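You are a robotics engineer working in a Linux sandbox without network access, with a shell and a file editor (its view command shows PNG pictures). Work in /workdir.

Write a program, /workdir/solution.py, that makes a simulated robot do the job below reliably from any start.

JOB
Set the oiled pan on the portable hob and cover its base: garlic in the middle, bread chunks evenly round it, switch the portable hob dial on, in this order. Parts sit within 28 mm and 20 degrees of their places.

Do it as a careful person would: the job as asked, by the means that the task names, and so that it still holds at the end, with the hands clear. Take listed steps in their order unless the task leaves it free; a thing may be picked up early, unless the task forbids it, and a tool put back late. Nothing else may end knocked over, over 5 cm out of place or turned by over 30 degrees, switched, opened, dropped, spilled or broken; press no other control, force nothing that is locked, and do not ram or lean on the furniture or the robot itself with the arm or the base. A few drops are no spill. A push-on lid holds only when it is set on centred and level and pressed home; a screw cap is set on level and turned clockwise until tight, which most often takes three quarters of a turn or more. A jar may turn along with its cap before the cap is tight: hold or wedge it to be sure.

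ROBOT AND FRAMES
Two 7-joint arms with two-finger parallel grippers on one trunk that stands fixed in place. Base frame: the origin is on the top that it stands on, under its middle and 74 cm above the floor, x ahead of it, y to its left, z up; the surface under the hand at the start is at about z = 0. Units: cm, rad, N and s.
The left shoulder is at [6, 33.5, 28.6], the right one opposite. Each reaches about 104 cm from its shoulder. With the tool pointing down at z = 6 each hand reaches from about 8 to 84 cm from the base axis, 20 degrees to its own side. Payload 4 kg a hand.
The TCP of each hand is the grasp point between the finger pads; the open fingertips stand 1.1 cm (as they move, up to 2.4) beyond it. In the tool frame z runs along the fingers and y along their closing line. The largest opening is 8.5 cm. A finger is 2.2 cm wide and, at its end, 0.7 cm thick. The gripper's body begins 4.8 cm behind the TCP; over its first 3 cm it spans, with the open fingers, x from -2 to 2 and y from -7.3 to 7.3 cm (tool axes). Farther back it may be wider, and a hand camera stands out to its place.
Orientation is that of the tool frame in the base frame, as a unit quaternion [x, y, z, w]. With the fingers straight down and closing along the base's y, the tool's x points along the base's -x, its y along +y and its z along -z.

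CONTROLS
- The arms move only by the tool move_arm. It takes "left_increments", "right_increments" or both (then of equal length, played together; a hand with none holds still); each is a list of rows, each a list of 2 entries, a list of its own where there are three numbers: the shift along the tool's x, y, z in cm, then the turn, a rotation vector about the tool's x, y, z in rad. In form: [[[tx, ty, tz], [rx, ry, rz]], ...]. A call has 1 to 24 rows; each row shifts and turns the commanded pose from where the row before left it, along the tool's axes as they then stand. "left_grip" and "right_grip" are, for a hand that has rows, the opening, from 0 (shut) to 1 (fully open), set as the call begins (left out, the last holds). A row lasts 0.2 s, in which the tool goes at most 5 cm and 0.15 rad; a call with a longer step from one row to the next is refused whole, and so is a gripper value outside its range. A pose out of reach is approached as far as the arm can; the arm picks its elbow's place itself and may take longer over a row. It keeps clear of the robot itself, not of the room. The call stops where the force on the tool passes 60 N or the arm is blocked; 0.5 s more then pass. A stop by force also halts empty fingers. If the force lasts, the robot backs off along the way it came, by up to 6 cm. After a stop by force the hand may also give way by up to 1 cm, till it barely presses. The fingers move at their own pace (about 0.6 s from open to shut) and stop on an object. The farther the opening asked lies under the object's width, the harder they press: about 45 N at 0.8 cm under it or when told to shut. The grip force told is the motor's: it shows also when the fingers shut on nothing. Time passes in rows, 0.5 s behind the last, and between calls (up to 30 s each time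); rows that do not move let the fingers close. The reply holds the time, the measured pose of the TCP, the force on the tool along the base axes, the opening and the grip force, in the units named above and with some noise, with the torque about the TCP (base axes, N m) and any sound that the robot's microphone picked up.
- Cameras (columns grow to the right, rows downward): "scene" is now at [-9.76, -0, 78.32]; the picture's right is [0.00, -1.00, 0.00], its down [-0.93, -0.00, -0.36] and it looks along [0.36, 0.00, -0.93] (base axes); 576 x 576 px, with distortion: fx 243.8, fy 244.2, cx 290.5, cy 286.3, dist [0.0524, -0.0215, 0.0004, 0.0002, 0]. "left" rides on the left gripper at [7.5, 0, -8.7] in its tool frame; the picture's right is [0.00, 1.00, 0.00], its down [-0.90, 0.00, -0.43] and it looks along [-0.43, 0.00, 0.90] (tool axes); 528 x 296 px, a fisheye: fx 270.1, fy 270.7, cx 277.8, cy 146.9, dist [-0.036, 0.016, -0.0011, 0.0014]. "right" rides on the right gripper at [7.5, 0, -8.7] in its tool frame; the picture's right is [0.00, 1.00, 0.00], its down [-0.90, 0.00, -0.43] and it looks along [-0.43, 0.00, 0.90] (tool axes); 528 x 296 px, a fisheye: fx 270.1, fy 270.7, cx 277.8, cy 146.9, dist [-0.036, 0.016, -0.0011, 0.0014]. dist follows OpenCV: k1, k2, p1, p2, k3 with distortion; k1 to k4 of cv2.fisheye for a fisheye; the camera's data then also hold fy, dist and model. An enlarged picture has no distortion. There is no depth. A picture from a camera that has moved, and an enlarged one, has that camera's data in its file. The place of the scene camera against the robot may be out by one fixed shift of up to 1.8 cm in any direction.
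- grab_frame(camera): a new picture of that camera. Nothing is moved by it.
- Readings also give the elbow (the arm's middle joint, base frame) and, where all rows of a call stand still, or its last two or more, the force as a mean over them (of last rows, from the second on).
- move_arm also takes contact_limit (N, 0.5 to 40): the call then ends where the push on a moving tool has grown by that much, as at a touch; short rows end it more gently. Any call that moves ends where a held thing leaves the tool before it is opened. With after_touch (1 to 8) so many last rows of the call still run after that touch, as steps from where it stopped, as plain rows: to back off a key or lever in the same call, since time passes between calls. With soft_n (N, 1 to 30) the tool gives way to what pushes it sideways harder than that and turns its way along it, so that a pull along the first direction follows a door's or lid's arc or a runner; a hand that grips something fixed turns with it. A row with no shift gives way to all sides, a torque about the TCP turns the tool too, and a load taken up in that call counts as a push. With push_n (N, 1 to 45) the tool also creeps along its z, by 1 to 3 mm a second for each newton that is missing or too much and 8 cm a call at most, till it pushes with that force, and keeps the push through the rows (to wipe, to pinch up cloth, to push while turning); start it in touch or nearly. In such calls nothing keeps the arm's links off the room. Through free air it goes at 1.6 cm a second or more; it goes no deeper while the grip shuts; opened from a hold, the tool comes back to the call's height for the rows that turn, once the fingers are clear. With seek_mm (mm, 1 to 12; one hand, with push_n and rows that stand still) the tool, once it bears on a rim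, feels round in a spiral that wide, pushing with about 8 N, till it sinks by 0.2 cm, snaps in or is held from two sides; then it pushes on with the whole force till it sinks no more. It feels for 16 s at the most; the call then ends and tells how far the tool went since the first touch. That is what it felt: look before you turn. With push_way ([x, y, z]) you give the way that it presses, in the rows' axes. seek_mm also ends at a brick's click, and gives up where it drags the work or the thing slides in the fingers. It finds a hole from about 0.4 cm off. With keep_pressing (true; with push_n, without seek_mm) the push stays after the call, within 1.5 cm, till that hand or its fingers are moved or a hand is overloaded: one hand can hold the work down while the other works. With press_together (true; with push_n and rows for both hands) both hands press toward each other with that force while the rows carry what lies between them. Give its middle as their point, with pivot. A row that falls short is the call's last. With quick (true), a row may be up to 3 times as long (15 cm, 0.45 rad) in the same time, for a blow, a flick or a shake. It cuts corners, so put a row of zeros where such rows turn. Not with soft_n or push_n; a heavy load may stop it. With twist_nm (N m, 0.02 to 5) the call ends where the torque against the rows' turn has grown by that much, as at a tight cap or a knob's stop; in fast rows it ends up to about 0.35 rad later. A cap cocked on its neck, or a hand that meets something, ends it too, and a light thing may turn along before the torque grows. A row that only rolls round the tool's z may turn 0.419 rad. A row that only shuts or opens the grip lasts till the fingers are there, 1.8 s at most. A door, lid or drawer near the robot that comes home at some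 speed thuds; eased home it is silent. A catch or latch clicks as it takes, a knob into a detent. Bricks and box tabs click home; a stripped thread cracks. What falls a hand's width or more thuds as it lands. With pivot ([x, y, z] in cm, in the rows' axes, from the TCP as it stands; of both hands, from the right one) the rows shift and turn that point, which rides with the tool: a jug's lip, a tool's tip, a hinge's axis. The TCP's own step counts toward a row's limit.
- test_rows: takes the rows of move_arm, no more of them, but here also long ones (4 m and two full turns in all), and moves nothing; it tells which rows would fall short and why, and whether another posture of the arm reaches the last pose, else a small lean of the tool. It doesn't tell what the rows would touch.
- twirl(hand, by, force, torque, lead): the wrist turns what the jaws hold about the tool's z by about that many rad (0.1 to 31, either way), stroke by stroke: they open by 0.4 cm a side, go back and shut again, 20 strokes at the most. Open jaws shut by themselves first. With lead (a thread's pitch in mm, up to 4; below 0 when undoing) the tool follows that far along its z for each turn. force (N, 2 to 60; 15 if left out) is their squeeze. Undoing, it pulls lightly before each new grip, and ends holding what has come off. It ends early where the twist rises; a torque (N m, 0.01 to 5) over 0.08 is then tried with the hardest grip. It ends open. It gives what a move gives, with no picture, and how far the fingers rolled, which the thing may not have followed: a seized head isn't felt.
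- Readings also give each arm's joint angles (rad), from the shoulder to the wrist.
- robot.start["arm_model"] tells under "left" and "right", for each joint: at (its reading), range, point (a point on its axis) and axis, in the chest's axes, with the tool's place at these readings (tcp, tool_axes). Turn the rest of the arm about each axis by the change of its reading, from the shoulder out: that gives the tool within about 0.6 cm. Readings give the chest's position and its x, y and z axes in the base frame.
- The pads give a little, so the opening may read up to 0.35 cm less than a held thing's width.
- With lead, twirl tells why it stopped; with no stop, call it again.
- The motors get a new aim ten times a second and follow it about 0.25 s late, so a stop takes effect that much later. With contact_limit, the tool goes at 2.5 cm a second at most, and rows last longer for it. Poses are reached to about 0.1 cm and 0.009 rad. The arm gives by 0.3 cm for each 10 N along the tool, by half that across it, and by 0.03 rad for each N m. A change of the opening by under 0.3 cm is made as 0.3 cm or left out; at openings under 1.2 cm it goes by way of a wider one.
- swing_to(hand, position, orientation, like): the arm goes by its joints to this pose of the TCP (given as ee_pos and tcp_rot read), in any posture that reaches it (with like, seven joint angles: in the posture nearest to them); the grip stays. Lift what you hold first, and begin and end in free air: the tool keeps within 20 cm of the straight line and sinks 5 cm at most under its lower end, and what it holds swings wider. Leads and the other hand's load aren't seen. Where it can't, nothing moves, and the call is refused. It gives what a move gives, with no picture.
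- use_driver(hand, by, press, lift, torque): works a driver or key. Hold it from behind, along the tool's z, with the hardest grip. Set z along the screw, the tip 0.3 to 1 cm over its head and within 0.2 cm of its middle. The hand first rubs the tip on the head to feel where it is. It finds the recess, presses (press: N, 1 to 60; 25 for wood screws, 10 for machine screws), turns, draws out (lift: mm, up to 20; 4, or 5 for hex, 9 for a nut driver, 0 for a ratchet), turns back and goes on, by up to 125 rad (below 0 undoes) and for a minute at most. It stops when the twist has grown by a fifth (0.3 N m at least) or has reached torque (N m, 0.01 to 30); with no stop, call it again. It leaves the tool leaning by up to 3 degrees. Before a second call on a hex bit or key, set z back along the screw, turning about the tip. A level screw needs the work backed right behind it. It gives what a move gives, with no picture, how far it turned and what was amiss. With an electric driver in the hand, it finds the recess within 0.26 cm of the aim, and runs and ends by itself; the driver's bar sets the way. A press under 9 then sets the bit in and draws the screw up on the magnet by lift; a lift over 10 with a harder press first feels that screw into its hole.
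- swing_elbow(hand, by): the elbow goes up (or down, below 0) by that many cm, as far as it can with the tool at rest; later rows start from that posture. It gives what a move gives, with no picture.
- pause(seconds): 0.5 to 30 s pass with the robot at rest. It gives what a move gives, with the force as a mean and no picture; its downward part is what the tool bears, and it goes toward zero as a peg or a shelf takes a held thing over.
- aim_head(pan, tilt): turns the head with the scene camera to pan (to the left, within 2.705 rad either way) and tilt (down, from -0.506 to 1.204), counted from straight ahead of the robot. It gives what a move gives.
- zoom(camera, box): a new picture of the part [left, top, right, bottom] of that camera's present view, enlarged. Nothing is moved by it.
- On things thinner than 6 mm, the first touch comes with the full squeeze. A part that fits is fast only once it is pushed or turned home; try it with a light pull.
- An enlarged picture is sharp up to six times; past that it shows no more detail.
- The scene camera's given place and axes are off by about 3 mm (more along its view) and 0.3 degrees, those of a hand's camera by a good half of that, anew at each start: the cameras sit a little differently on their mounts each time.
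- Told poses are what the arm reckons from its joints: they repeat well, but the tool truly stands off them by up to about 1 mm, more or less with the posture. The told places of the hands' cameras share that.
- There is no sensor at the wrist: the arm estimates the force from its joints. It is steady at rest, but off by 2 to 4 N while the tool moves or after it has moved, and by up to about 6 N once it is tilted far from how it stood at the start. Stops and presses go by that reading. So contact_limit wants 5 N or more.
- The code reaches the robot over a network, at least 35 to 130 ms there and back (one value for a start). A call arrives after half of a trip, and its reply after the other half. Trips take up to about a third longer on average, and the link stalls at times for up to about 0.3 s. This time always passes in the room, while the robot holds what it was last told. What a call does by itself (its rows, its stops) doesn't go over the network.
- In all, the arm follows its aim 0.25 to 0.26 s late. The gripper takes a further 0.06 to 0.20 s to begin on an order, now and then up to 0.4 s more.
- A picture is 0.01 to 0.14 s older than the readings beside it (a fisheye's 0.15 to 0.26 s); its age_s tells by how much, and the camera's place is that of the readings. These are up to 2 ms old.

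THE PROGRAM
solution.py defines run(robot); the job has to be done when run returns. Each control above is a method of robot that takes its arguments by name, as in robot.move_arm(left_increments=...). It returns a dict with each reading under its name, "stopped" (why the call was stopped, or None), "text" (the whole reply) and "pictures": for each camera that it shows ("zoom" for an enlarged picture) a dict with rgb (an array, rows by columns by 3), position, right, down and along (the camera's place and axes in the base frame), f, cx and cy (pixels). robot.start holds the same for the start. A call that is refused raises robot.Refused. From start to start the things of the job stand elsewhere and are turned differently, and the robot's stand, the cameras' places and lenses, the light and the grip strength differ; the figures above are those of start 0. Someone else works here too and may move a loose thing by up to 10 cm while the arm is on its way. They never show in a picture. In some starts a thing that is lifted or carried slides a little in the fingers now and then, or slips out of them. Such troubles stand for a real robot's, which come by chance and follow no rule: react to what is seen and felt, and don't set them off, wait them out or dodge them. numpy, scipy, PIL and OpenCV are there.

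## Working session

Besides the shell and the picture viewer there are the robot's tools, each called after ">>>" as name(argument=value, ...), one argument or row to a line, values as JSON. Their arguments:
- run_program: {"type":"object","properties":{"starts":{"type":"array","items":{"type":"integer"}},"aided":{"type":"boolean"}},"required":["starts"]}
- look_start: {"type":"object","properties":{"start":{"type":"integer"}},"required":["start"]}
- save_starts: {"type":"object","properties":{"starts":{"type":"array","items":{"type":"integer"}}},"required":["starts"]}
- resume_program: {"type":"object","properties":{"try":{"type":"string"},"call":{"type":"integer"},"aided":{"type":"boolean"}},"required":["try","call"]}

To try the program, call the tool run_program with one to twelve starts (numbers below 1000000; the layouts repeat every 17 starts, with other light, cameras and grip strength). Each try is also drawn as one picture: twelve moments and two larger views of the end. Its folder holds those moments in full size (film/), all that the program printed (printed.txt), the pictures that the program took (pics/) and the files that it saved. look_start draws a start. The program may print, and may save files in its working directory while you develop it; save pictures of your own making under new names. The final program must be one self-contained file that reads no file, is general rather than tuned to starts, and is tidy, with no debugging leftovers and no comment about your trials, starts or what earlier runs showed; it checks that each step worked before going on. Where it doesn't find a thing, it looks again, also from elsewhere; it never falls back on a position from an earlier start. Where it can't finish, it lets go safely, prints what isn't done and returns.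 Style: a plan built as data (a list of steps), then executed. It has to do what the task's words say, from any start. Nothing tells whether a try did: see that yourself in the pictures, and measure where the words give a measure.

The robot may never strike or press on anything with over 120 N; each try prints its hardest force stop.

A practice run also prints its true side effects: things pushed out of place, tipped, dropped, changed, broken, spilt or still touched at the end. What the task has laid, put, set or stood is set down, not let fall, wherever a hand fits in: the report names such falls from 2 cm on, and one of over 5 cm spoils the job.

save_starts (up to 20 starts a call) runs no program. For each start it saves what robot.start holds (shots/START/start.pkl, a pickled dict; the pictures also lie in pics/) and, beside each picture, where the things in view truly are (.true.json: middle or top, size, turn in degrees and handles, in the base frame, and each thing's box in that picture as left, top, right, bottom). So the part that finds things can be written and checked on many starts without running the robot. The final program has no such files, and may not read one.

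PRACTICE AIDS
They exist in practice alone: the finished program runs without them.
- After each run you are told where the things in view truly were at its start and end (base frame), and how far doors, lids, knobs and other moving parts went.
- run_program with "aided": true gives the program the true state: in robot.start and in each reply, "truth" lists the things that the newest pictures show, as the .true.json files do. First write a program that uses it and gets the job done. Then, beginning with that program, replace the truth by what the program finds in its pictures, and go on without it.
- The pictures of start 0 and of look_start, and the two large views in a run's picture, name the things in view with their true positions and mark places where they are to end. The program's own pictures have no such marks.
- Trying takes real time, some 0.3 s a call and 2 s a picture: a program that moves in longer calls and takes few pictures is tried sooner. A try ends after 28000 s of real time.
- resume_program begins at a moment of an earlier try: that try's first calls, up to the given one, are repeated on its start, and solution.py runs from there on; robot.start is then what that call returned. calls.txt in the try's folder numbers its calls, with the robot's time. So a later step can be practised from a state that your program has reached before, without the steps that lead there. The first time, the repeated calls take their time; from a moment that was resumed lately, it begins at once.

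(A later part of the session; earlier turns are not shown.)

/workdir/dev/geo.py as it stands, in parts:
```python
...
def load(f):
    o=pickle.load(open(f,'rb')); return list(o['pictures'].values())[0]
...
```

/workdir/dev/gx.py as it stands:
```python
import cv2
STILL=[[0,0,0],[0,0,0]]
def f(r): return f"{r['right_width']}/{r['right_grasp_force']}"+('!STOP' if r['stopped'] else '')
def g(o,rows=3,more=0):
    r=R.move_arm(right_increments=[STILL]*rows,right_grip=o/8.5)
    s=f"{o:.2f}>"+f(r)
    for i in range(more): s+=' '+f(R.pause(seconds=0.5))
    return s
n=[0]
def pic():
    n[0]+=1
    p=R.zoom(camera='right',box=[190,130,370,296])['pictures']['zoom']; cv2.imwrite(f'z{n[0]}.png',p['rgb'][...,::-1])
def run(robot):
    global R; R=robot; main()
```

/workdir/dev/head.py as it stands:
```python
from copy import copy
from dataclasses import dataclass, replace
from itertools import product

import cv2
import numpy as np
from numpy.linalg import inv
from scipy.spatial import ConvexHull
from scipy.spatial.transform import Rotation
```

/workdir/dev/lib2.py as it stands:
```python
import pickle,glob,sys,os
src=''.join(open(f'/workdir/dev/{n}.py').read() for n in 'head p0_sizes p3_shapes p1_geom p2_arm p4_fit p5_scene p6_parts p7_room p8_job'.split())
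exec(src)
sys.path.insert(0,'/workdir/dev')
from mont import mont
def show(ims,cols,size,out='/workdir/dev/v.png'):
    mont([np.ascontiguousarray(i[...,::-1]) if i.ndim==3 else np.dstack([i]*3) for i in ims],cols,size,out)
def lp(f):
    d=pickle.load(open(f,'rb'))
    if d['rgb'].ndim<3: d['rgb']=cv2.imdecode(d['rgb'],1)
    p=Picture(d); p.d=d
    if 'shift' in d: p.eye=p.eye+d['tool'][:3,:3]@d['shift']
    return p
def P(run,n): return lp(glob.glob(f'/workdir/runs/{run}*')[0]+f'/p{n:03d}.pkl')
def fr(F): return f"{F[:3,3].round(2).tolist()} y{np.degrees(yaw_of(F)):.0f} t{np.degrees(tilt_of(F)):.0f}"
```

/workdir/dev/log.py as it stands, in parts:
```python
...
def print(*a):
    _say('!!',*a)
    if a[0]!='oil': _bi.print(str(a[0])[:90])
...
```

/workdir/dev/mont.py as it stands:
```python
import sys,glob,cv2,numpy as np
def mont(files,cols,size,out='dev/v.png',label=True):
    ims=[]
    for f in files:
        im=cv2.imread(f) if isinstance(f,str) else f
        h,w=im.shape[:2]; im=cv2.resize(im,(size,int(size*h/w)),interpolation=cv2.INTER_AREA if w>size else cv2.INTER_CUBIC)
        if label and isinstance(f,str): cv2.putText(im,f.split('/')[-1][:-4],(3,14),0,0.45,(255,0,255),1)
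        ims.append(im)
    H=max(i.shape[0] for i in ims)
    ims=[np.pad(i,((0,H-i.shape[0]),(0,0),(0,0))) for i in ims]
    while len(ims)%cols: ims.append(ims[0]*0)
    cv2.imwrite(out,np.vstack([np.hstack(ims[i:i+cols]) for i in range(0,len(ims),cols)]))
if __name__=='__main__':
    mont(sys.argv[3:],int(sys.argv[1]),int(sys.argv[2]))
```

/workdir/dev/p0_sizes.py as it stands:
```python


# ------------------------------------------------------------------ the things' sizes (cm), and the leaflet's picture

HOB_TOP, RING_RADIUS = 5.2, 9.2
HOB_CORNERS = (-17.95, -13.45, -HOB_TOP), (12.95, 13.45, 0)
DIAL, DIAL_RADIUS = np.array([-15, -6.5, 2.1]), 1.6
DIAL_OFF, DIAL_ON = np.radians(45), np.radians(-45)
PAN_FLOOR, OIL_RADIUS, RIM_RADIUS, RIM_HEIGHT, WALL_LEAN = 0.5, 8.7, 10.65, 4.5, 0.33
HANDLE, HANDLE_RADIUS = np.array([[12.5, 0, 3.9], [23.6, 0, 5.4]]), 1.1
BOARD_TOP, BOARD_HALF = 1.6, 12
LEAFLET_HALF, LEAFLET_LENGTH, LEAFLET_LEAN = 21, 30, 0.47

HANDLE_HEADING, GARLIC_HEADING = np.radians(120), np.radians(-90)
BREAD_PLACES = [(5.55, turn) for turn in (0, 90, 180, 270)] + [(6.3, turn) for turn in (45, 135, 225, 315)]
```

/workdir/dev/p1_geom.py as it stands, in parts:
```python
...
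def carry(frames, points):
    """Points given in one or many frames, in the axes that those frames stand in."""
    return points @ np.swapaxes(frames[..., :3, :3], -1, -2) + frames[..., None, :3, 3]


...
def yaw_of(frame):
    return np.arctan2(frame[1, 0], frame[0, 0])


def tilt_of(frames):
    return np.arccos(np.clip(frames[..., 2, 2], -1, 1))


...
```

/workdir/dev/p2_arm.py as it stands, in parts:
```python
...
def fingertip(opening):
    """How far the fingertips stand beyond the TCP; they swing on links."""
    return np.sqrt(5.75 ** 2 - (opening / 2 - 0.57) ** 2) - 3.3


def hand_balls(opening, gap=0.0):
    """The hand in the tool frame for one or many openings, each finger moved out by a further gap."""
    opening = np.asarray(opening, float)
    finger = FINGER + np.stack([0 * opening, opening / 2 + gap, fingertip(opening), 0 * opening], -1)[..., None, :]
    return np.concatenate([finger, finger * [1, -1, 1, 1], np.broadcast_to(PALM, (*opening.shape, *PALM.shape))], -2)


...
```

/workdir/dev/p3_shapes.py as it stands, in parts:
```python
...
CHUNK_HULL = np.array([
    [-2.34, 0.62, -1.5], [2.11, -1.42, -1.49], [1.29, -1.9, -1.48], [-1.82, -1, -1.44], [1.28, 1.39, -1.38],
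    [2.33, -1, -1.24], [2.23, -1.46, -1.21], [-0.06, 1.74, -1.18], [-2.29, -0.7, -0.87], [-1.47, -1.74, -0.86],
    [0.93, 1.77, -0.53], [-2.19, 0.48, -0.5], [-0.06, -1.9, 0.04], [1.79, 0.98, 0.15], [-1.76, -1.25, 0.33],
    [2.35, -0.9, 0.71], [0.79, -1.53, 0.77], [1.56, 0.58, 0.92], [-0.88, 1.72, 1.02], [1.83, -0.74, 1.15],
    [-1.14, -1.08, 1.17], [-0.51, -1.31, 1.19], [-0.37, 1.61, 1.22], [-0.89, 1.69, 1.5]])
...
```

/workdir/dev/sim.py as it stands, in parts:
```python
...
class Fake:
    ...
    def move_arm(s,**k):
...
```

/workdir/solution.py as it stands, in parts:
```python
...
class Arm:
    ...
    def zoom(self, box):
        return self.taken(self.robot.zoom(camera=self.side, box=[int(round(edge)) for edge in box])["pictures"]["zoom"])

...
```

```bash
cd /workdir; cat > /tmp/a.py <<'E'
exec(open('/workdir/dev/lib2.py').read())
for i,r in enumerate(pickle.load(open(glob.glob('/workdir/runs/022*')[0]+'/recs.pkl','rb'))):
    T=r['est']@r['grip']; B=carry(T,hand_balls(r['width']-.3)[:,:3]); lev=1.6 if carry(r['est'],CHUNK_HULL)[:,2].min()>1 else 0
    c=inv(r['grip'])[:3,3]; err=inv(T)[:3,:3]@(r['t0']['centre']-r['est'][:3,3])
    print(f"{i:2d} low {B[:,2].min()-lev:.2f} slant {np.degrees(np.pi-tilt_of(T)):3.0f} roll {np.degrees(np.arcsin(T[2,1])):3.0f} centre x {c[0]:5.2f} above tip {fingertip(r['width']-.3)-c[2]:5.2f} err {err.round(2)} eyaw {(np.degrees(yaw_of(r['est']))-r['t0']['yaw']+180)%360-180:.0f}",'FAIL' if i in(0,2,6,20) else 'dent' if r['stops'] else '')
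E
OMP_NUM_THREADS=1 python /tmp/a.py; grep -n "in hand\|^.354\|^.34[0-9]\|^.33" runs/022*/log.txt | sed -n 1,6p | cut -c1-200
```

```text
 0 low 0.59 slant  30 roll -15 centre x -0.35 above tip  0.44 err [ 0.08 -0.13  0.23] eyaw 7 FAIL
 1 low 0.69 slant  13 roll  -7 centre x -0.05 above tip  0.97 err [-0.01 -0.13  0.19] eyaw 9 
 2 low 0.32 slant  30 roll   0 centre x  0.15 above tip  0.88 err [0.04 0.06 0.04] eyaw 3 FAIL
 3 low 0.30 slant  15 roll   0 centre x  0.03 above tip  1.02 err [0.12 0.02 0.03] eyaw 0 
 4 low 0.53 slant  20 roll   8 centre x -0.11 above tip  0.53 err [-0.1  -0.17  0.02] eyaw 9 
 5 low 0.58 slant  15 roll   5 centre x -0.36 above tip  0.52 err [ 0.04 -0.07  0.07] eyaw -2 
 6 low 0.40 slant  15 roll   0 centre x  0.24 above tip  0.94 err [ 0.01 -0.06  0.03] eyaw 1 FAIL
 7 low 0.55 slant  15 roll   0 centre x  0.25 above tip  0.61 err [-0.09 -0.17 -0.03] eyaw -3 
 8 low 0.33 slant   0 roll   0 centre x  0.05 above tip  1.15 err [-0.01  0.18 -0.02] eyaw -0 
 9 low 0.37 slant  30 roll   0 centre x  0.22 above tip  0.85 err [-0.07 -0.01  0.09] eyaw -1 
10 low 0.79 slant  41 roll -14 centre x -0.88 above tip  0.51 err [0.04 0.02 0.11] eyaw -0 
11 low 0.31 slant  15 roll   0 centre x  0.10 above tip  0.98 err [0.01 0.14 0.01] eyaw 0 
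12 low 0.34 slant   0 roll   0 centre x  0.17 above tip  1.22 err [ 0.09 -0.15  0.05] eyaw -1 
13 low 0.36 slant  30 roll   0 centre x -0.01 above tip  0.71 err [0.   0.05 0.03] eyaw -1 
14 low 0.91 slant  34 roll -34 centre x  0.18 above tip -0.16 err [0.02 0.1  0.1 ] eyaw 9 
15 low 0.36 slant  15 roll   0 centre x  0.09 above tip  0.89 err [-0.03  0.09  0.02] eyaw 1 
16 low 0.26 slant  45 roll   0 centre x -0.03 above tip  0.70 err [0.05 0.09 0.08] eyaw -0 dent
17 low 0.80 slant  25 roll -25 centre x -0.51 above tip  0.36 err [-0.34  0.11  0.22] eyaw -3 
18 low 0.67 slant  15 roll -15 centre x -0.92 above tip -0.08 err [ 0.23  0.1  -0.09] eyaw 1 dent
19 low 0.41 slant  16 roll  -8 centre x  0.05 above tip  0.20 err [-0.08  0.14  0.02] eyaw -2 
20 low 0.81 slant  50 roll  -3 centre x -0.98 above tip  0.45 err [-0.03  0.16  0.14] eyaw 6 FAIL
21 low 0.64 slant  10 roll   2 centre x  0.32 above tip  0.61 err [ 0.01 -0.21  0.26] eyaw 1 
22 low 0.42 slant  18 roll   1 centre x -0.67 above tip  0.54 err [ 0.11 -0.13 -0.09] eyaw 4 
23 low 0.45 slant  21 roll  -2 centre x  0.76 above tip  0.61 err [-0.06  0.22  0.05] eyaw 3 
24 low 0.52 slant  17 roll  -5 centre x -0.16 above tip  0.22 err [ 0.04 -0.05  0.05] eyaw -1 
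1:[33] look_at_dial [23.87, 1.69, 7.3] y44 t0 shift [0. 0. 0.] TRUE [23.8, 1.9, 6.3] yNone tNone 
19:[266] in hand F1.6 p40 [39.44, -44.92, 7.28] y10 t48 TRUE [39.7, -44.9, 7.1] y6.0 t52
25:[339] glance True [27.25, -16.09, 3.15] y-24 t0 q0.85 p55 TRUE [27.3, -16.1, 3.1] y-32.0 t0 
27:[354] in hand F0.1 p57 [35.06, -18.02, 9.49] y-69 t55 TRUE [42.8, -19.9, 3.1] y91.0 t0
28:[354] trouble the bread chunk has slipped
34:[430] in hand F1.7 p70 [39.52, -45.0, 7.72] y134 t75 TRUE [39.7, -44.9, 7.7] y130.0 t75
```

```bash
cd /workdir; sed -n 26p runs/022*/log.txt | cut -c1-200; sed -n '190,215p' runs/022*/calls.txt | tr '\n' ';'; cat dev/gx.py > solution.py; cat >> solution.py <<'E'
import numpy as np
from scipy.spatial.transform import Rotation
def up(h,n):
    q=Rotation.from_quat(R.start['right_tcp_rot']).as_matrix()
    r=R.move_arm(right_increments=[[(q.T@[0,0,h/n]).tolist(),[0,0,0]]]*n+[STILL]); return f"up{h} "+f(r)
def tr():
    n[0]+=1; r=R.zoom(camera='right',box=[190,130,370,296]); cv2.imwrite(f'z{n[0]}.png',r['pictures']['zoom']['rgb'][...,::-1])
    t=min([t for t in r['truth'] if t['name']=='bread chunk'],key=lambda t:np.linalg.norm(np.subtract(t['centre'],R.start['right_ee_pos'])))
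    return f"{t['centre']} y{t['yaw']} t{t['tilt']}"
def main():
    print(f(R.start),tr())
    for k in range(3): print(up(0.4,2),tr())
    print(up(-1.2,4),tr())
    print(g(4.45),g(3.9),tr())
    for k in range(2): print(up(0.6,2),tr())
    print(up(-1.2,4),g(5.6))
E
```

```text
[350] pick cost 4.6 w4.37 gap 0.7 slant 30 4.07>4.1/1.7 goal [35.0, -18.0, 4.49] y-69 t55 call 170 
190 375.6 s grab_frame;191 375.6 s zoom;192 380.7 s move_arm;193 380.8 s zoom;194 385.4 s move_arm;195 386.3 s swing_elbow;196 386.4 s zoom;197 394.4 s move_arm;198 399.7 s move_arm;199 400.5 s move_arm;200 400.6 s zoom;201 402.0 s move_arm;202 404.2 s move_arm;203 405.6 s move_arm;204 406.4 s move_arm;205 407.1 s move_arm;206 408.5 s move_arm;207 409.9 s move_arm;208 411.6 s move_arm;209 413.1 s move_arm;210 414.5 s move_arm;211 416.3 s move_arm;212 417.1 s move_arm;213 417.9 s move_arm;214 419.6 s move_arm;215 419.7 s zoom;
```

>>> resume_program(
  try="022_start15",
  call=169,
  aided=true,
)

```text
start 15: the program ran to its end; ended at 362 s after 18 calls; force stops 0; side effects: none; picture: runs/023_start15/film.png
truly, at the start (base frame, cm): oiled pan middle [34.5, 37.1, 3.3], turned 63.0 degrees; garlic clove middle [28.8, -36.9, 0.9], turned -81.0 degrees; bread chunk middle [18.5, -17.8, 1.5], turned 72.0 degrees; bread chunk middle [18.2, -26.0, 1.5], turned 141.0 degrees; bread chunk middle [35.3, -12.5, 3.1], turned -6.0 degrees; bread chunk middle [25.8, -27.2, 3.1], turned -63.0 degrees; bread chunk middle [34.9, -27.7, 3.1], turned -4.0 degrees; bread chunk middle [47.4, -6.3, 2.0], turned 29.0 degrees; bread chunk middle [42.8, -19.9, 3.1], turned 91.0 degrees; bread chunk middle [42.5, -31.5, 3.1], turned -178.0 degrees; portable hob dial middle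 [23.8, 1.9, 6.3], turned to 0.0 degrees (shut 0.0, open 90.0); leaflet middle [61.1, -22.7, 13.3], turned -91.0 degrees; bread board middle [35.0, -20.1, 0.8], turned -90.0 degrees
truly, at the end (base frame, cm): oiled pan middle [34.5, 37.1, 3.3], turned 63.0 degrees; garlic clove middle [28.8, -36.9, 0.9], turned -81.0 degrees; bread chunk middle [18.5, -17.8, 1.5], turned 72.0 degrees; bread chunk middle [18.2, -26.0, 1.5], turned 141.0 degrees; bread chunk middle [27.3, -16.2, 3.1], turned -29.0 degrees; bread chunk middle [25.8, -27.2, 3.1], turned -63.0 degrees; bread chunk middle [34.9, -27.8, 3.1], turned -4.0 degrees; bread chunk middle [38.3, -46.2, 1.5], turned 14.0 degrees; bread chunk middle [42.8, -19.9, 3.1], turned 91.0 degrees; bread chunk middle [42.5, -31.5, 3.1], turned -178.0 degrees; portable hob dial middle [23.8, 1.9, 6.3], turned to 0.0 degrees (shut 0.0, open 90.0); bread board middle [35.0, -20.1, 0.8], turned -90.0 degrees; leaflet middle [61.1, -22.7, 13.3], turned -91.0 degrees
truly, parts that move: portable hob dial turns from 0 (shut) to 90 (open) degrees: 0 at the start, 0 to 0 on the way, 0 at the end
4.1/1.0 [27.3, -16.2, 3.2] y-31.0 t4
up0.4 4.06/0.7 [27.3, -16.2, 3.4] y-31.0 t5
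up0.4 4.1/1.1 [27.3, -16.2, 3.8] y-31.0 t5
up0.4 4.06/0.7 [27.3, -16.2, 4.2] y-31.0 t5
up-1.2 4.1/1.4 [27.3, -16.2, 3.2] y-30.0 t4
4.45>4.49/0.0 3.90>3.98/1.7 [27.3, -16.2, 3.2] y-30.0 t5
up0.6 3.94/0.9 [27.3, -16.2, 3.7] y-30.0 t6
up0.6 3.94/1.6 [27.3, -16.3, 4.3] y-30.0 t6
up-1.2 3.98/2.1 5.60>5.62/0.0
```

```bash
cd /workdir; python - <<'E'
s=open('solution.py').read(); s=s[:s.index('def main')]+'''
def ups(hs):
    q=Rotation.from_quat(R.start['right_tcp_rot']).as_matrix()
    r=R.move_arm(right_increments=[[(q.T@[0,0,h]).tolist(),[0,0,0]] for h in hs]+[STILL]); return f"up{sum(hs):.1f} "+f(r)+str(r['right_ee_pos'][2])
def main():
    print(ups([.15,.3,.45,.6,.8,1,1,.7]),tr())
    print(ups([2,4,4,2]),tr()); print(ups([-2,-4,-4,-2]),tr())
    print(ups([-1,-1.5,-1.5,-.6,-.4]),tr())
    for k in range(2):
        print(ups([.6,1.1,1.4,1.2,.7]),tr())
        print(ups([-1,-1.5,-1.5,-.6,-.4]),tr())
    print(g(5.6))
'''
open('solution.py','w').write(s)
E
```

```text
(no output)
```

>>> resume_program(
  try="022_start15",
  call=169,
  aided=true,
)

```text
start 15: the program ran to its end; ended at 365 s after 17 calls; force stops 0; side effects: none; picture: runs/024_start15/film.png
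truly, at the start (base frame, cm): oiled pan middle [34.5, 37.1, 3.3], turned 63.0 degrees; garlic clove middle [28.8, -36.9, 0.9], turned -81.0 degrees; bread chunk middle [18.5, -17.8, 1.5], turned 72.0 degrees; bread chunk middle [18.2, -26.0, 1.5], turned 141.0 degrees; bread chunk middle [35.3, -12.5, 3.1], turned -6.0 degrees; bread chunk middle [25.8, -27.2, 3.1], turned -63.0 degrees; bread chunk middle [34.9, -27.7, 3.1], turned -4.0 degrees; bread chunk middle [47.4, -6.3, 2.0], turned 29.0 degrees; bread chunk middle [42.8, -19.9, 3.1], turned 91.0 degrees; bread chunk middle [42.5, -31.5, 3.1], turned -178.0 degrees; portable hob dial middle [23.8, 1.9, 6.3], turned to 0.0 degrees (shut 0.0, open 90.0); leaflet middle [61.1, -22.7, 13.3], turned -91.0 degrees; bread board middle [35.0, -20.1, 0.8], turned -90.0 degrees
truly, at the end (base frame, cm): oiled pan middle [34.5, 37.1, 3.3], turned 63.0 degrees; garlic clove middle [28.8, -36.9, 0.9], turned -81.0 degrees; bread chunk middle [18.5, -17.8, 1.5], turned 72.0 degrees; bread chunk middle [18.2, -26.0, 1.5], turned 141.0 degrees; bread chunk middle [27.4, -16.3, 3.1], turned -27.0 degrees; bread chunk middle [25.8, -27.2, 3.1], turned -63.0 degrees; bread chunk middle [34.9, -27.8, 3.1], turned -4.0 degrees; bread chunk middle [38.3, -46.2, 1.5], turned 14.0 degrees; bread chunk middle [42.8, -19.9, 3.1], turned 91.0 degrees; bread chunk middle [42.5, -31.5, 3.1], turned -178.0 degrees; portable hob dial middle [23.8, 1.9, 6.3], turned to 0.0 degrees (shut 0.0, open 90.0); bread board middle [35.0, -20.1, 0.8], turned -90.0 degrees; leaflet middle [61.1, -22.7, 13.3], turned -91.0 degrees
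truly, parts that move: portable hob dial turns from 0 (shut) to 90 (open) degrees: 0 at the start, 0 to 0 on the way, 0 at the end
up5.0 4.06/0.19.47 [27.2, -16.2, 3.1] y-31.0 t0
up12.0 4.06/0.121.53 [27.2, -16.2, 3.1] y-31.0 t0
up-12.0 4.06/0.19.43 [27.2, -16.2, 3.1] y-31.0 t0
up-5.0 4.06/0.74.49 [27.3, -16.2, 3.2] y-28.0 t6
up5.0 4.06/0.49.49 [27.3, -16.2, 8.2] y-28.0 t6
up-5.0 4.06/0.04.46 [27.3, -16.3, 3.2] y-27.0 t6
up5.0 4.06/0.19.5 [27.3, -16.2, 8.2] y-27.0 t6
up-5.0 4.06/0.94.43 [27.3, -16.3, 3.2] y-27.0 t6
5.60>5.66/0.0
```

```bash
cd /workdir && ls dev && cat dev/build.sh && wc -l dev/head.py dev/p*.py
```

```text
base.py
build.sh
clove.pkl
collect.py
dial.py
ed.py
gen.py
geo.py
gx.py
head.py
kin.py
lib.py
lib2.py
log.py
m1.py
m2.py
m3.py
m4.py
m5.py
m6.py
m7.py
m8.py
mont.py
p0_sizes.py
p1_geom.py
p2_arm.py
p3_shapes.py
p4_fit.py
p5_scene.py
p6_parts.py
p7_room.py
p8_job.py
sheet.py
sheet0.png
sheet1.png
sim.py
solution_018.py
state1.pkl
state2.pkl
state3.pkl
t1.py
t2.py
t5.py
t5b.py
t5c.py
t6.py
t6b.py
t7.py
t8.py
t9.py
tilted.pkl
train.py
tt.py
tumble.py
v.png
v2.png
v3.png
why.py
cd /workdir/dev; cat head.py p0_sizes.py p3_shapes.py p1_geom.py p2_arm.py p4_fit.py p5_scene.py p6_parts.py p7_room.py p8_job.py $(for x in "$@"; do echo $x.py; done) > ../solution.py; python -m py_compile ../solution.py && wc -l ../solution.py
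    9 dev/head.py
   15 dev/p0_sizes.py
  164 dev/p1_geom.py
  224 dev/p2_arm.py
   41 dev/p3_shapes.py
  108 dev/p4_fit.py
  106 dev/p5_scene.py
  155 dev/p6_parts.py
  241 dev/p7_room.py
  405 dev/p8_job.py
 1468 total
```

```bash
cd /workdir && cat dev/head.py dev/p0_sizes.py dev/p1_geom.py
```

```text
from copy import copy
from dataclasses import dataclass, replace
from itertools import product

import cv2
import numpy as np
from numpy.linalg import inv
from scipy.spatial import ConvexHull
from scipy.spatial.transform import Rotation


# ------------------------------------------------------------------ the things' sizes (cm), and the leaflet's picture

HOB_TOP, RING_RADIUS = 5.2, 9.2
HOB_CORNERS = (-17.95, -13.45, -HOB_TOP), (12.95, 13.45, 0)
DIAL, DIAL_RADIUS = np.array([-15, -6.5, 2.1]), 1.6
DIAL_OFF, DIAL_ON = np.radians(45), np.radians(-45)
PAN_FLOOR, OIL_RADIUS, RIM_RADIUS, RIM_HEIGHT, WALL_LEAN = 0.5, 8.7, 10.65, 4.5, 0.33
HANDLE, HANDLE_RADIUS = np.array([[12.5, 0, 3.9], [23.6, 0, 5.4]]), 1.1
BOARD_TOP, BOARD_HALF = 1.6, 12
LEAFLET_HALF, LEAFLET_LENGTH, LEAFLET_LEAN = 21, 30, 0.47

HANDLE_HEADING, GARLIC_HEADING = np.radians(120), np.radians(-90)
BREAD_PLACES = [(5.55, turn) for turn in (0, 90, 180, 270)] + [(6.3, turn) for turn in (45, 135, 225, 315)]


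# ------------------------------------------------------------------ poses and pictures

UP = np.array([0.0, 0.0, 1.0])


class Trouble(Exception):
    """A move or a look did not give what it should."""


def pose(place=(0, 0, 0), rotation=np.eye(3)):
    """One pose, or one for each of many places, as 4 x 4 matrices."""
    result = np.tile(np.eye(4), (*np.shape(place)[:-1], 1, 1))
    result[..., :3, :3], result[..., :3, 3] = rotation, place
    return result


def spin(axis, angle):
    """The poses that turn about the x (0), y (1) or z (2) axis."""
    a, b = (axis + 1) % 3, (axis + 2) % 3
    result = np.tile(np.eye(4), (*np.shape(angle), 1, 1))
    result[..., a, a] = result[..., b, b] = np.cos(angle)
    result[..., b, a], result[..., a, b] = np.sin(angle), -np.sin(angle)
    return result


def upright(place, yaw):
    return pose(place) @ spin(2, yaw)


def downward(place, yaw, pitch=0.0):
    """A tool pose with the fingers down, the camera on the side of yaw, and the fingers pitched towards it."""
    return upright(place, yaw) @ spin(0, np.pi) @ spin(1, pitch)


def raised(frame, height):
    return pose(np.multiply.outer(height, UP)) @ frame


def backed(tool, distance):
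    return tool @ pose(np.multiply.outer(distance, -UP))


def carry(frames, points):
    """Points given in one or many frames, in the axes that those frames stand in."""
    return points @ np.swapaxes(frames[..., :3, :3], -1, -2) + frames[..., None, :3, 3]


def heading(angle):
    return np.stack([np.cos(angle), np.sin(angle), 0 * angle], -1)


def yaw_of(frame):
    return np.arctan2(frame[1, 0], frame[0, 0])


def tilt_of(frames):
    return np.arccos(np.clip(frames[..., 2, 2], -1, 1))


def wrapped(angle):
    return (angle + np.pi) % (2 * np.pi) - np.pi


def lattice(xs, ys):
    """A grid of points on the plane z = 0."""
    return np.dstack([*np.meshgrid(xs, ys), np.zeros((len(ys), len(xs)))])


def turns(count):
    return np.arange(count) * 2 * np.pi / count


def length(vectors):
    return np.linalg.norm(vectors, axis=-1)


def apart(a, b):
    """Distance and angle between two poses."""
    cosine = (np.trace(a[:3, :3].T @ b[:3, :3]) - 1) / 2
    return length(a[:3, 3] - b[:3, 3]), np.arccos(np.clip(cosine, -1, 1))


def between(a, b, share):
    turn = Rotation.from_matrix(a[:3, :3].T @ b[:3, :3]).as_rotvec()
    return pose(a[:3, 3] + share * (b[:3, 3] - a[:3, 3]), a[:3, :3] @ Rotation.from_rotvec(share * turn).as_matrix())


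class Picture:
    """A hand camera's picture, with the geometry that links its pixels to the base frame."""

    def __init__(self, data):
        self.rgb = data.get("rgb")
        self.eye = np.array(data["position"], float)
        self.axes = np.array([data["right"], data["down"], data["along"]], float)
        self.focal = np.array([data["f"], data.get("fy", data["f"])])
        self.middle = np.array([data["cx"], data["cy"]])
        self.bend = data["dist"] if data.get("model") == "fisheye" else None

    def pixels(self, points):
        local = (points - self.eye) @ self.axes.T
        if self.bend is None:
            return self.middle + self.focal * local[..., :2] / local[..., 2:]
        radius = length(local[..., :2]) + 1e-9
        angle = np.arctan2(radius, local[..., 2])
        bent = angle * np.polyval([*self.bend[::-1], 1], angle ** 2)
        return self.middle + self.focal * local[..., :2] * (bent / radius)[..., None]

    def ground(self, pixels, level):
        """Where pixels of an enlarged picture lie on a level plane."""
        rays = (pixels - self.middle) / self.focal @ self.axes[:2] + self.axes[2]
        return self.eye + rays * (level - self.eye[2]) / np.minimum(rays[..., 2:], -1e-3)

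    def shows(self, points, border=0.0):
        at = self.pixels(points)
        ahead = (points - self.eye) @ self.axes[2] > 0.6 * length(points - self.eye)
        return ahead & (at >= border).all(-1) & (at <= np.array(self.rgb.shape[1::-1]) - 1 - border).all(-1)

    def around(self, point, radius, pixel):
        """The part of an enlarged picture round a point, reduced to pixels of that size where it is finer."""
        scale = self.focal[0] / length(point - self.eye)
        low, high = (np.clip(self.pixels(point) + side * radius * scale, 0, self.rgb.shape[1::-1]).astype(int) for side in (-1, 1))
        size = np.rint((high - low) * min(1, 1 / (pixel * scale))).astype(int)
        part, factor = copy(self), size / (high - low)
        part.rgb = cv2.resize(self.rgb[low[1]:high[1], low[0]:high[0]], size.tolist(), interpolation=cv2.INTER_AREA)
        part.focal, part.middle = self.focal * factor, (self.middle - low + 0.5) * factor - 0.5
        return part

    def sample(self, image, points):
        """The image, which has this picture's size, where a grid of points falls in it."""
        at = self.pixels(points).astype(np.float32)
        return cv2.remap(image, at[..., 0], at[..., 1], cv2.INTER_LINEAR)


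# ------------------------------------------------------------------ solids, as functions that tell how far off points are

def beyond(excess):
    return length(np.maximum(excess, 0)) + np.minimum(excess.max(-1), 0)


def block(frame, low, high):
    back, middle, half = inv(frame), np.add(low, high) / 2, np.subtract(high, low) / 2
    return lambda points: beyond(np.abs(carry(back, points) - middle) - half)


def column(foot, radius, top):
    return lambda points: beyond(np.stack([length(points[..., :2] - foot[:2]) - radius, points[..., 2] - top], -1))


def off_segment(points, a, b):
    along = np.subtract(b, a)
    share = np.clip((points - a) @ along / (along @ along), 0, 1)
    return length(points - a - share[..., None] * along)


def clearance(solids, balls):
    """The least gap between the solids and balls (x, y, z, radius), over the balls' last axis."""
    return np.min([(solid(balls[..., :3]) - balls[..., 3]).min(-1) for solid in solids], axis=0)


def carry_balls(frames, balls):
    centres = carry(frames, balls[..., :3])
    return np.concatenate([centres, np.broadcast_to(balls[..., 3:], centres[..., :1].shape)], -1)
```

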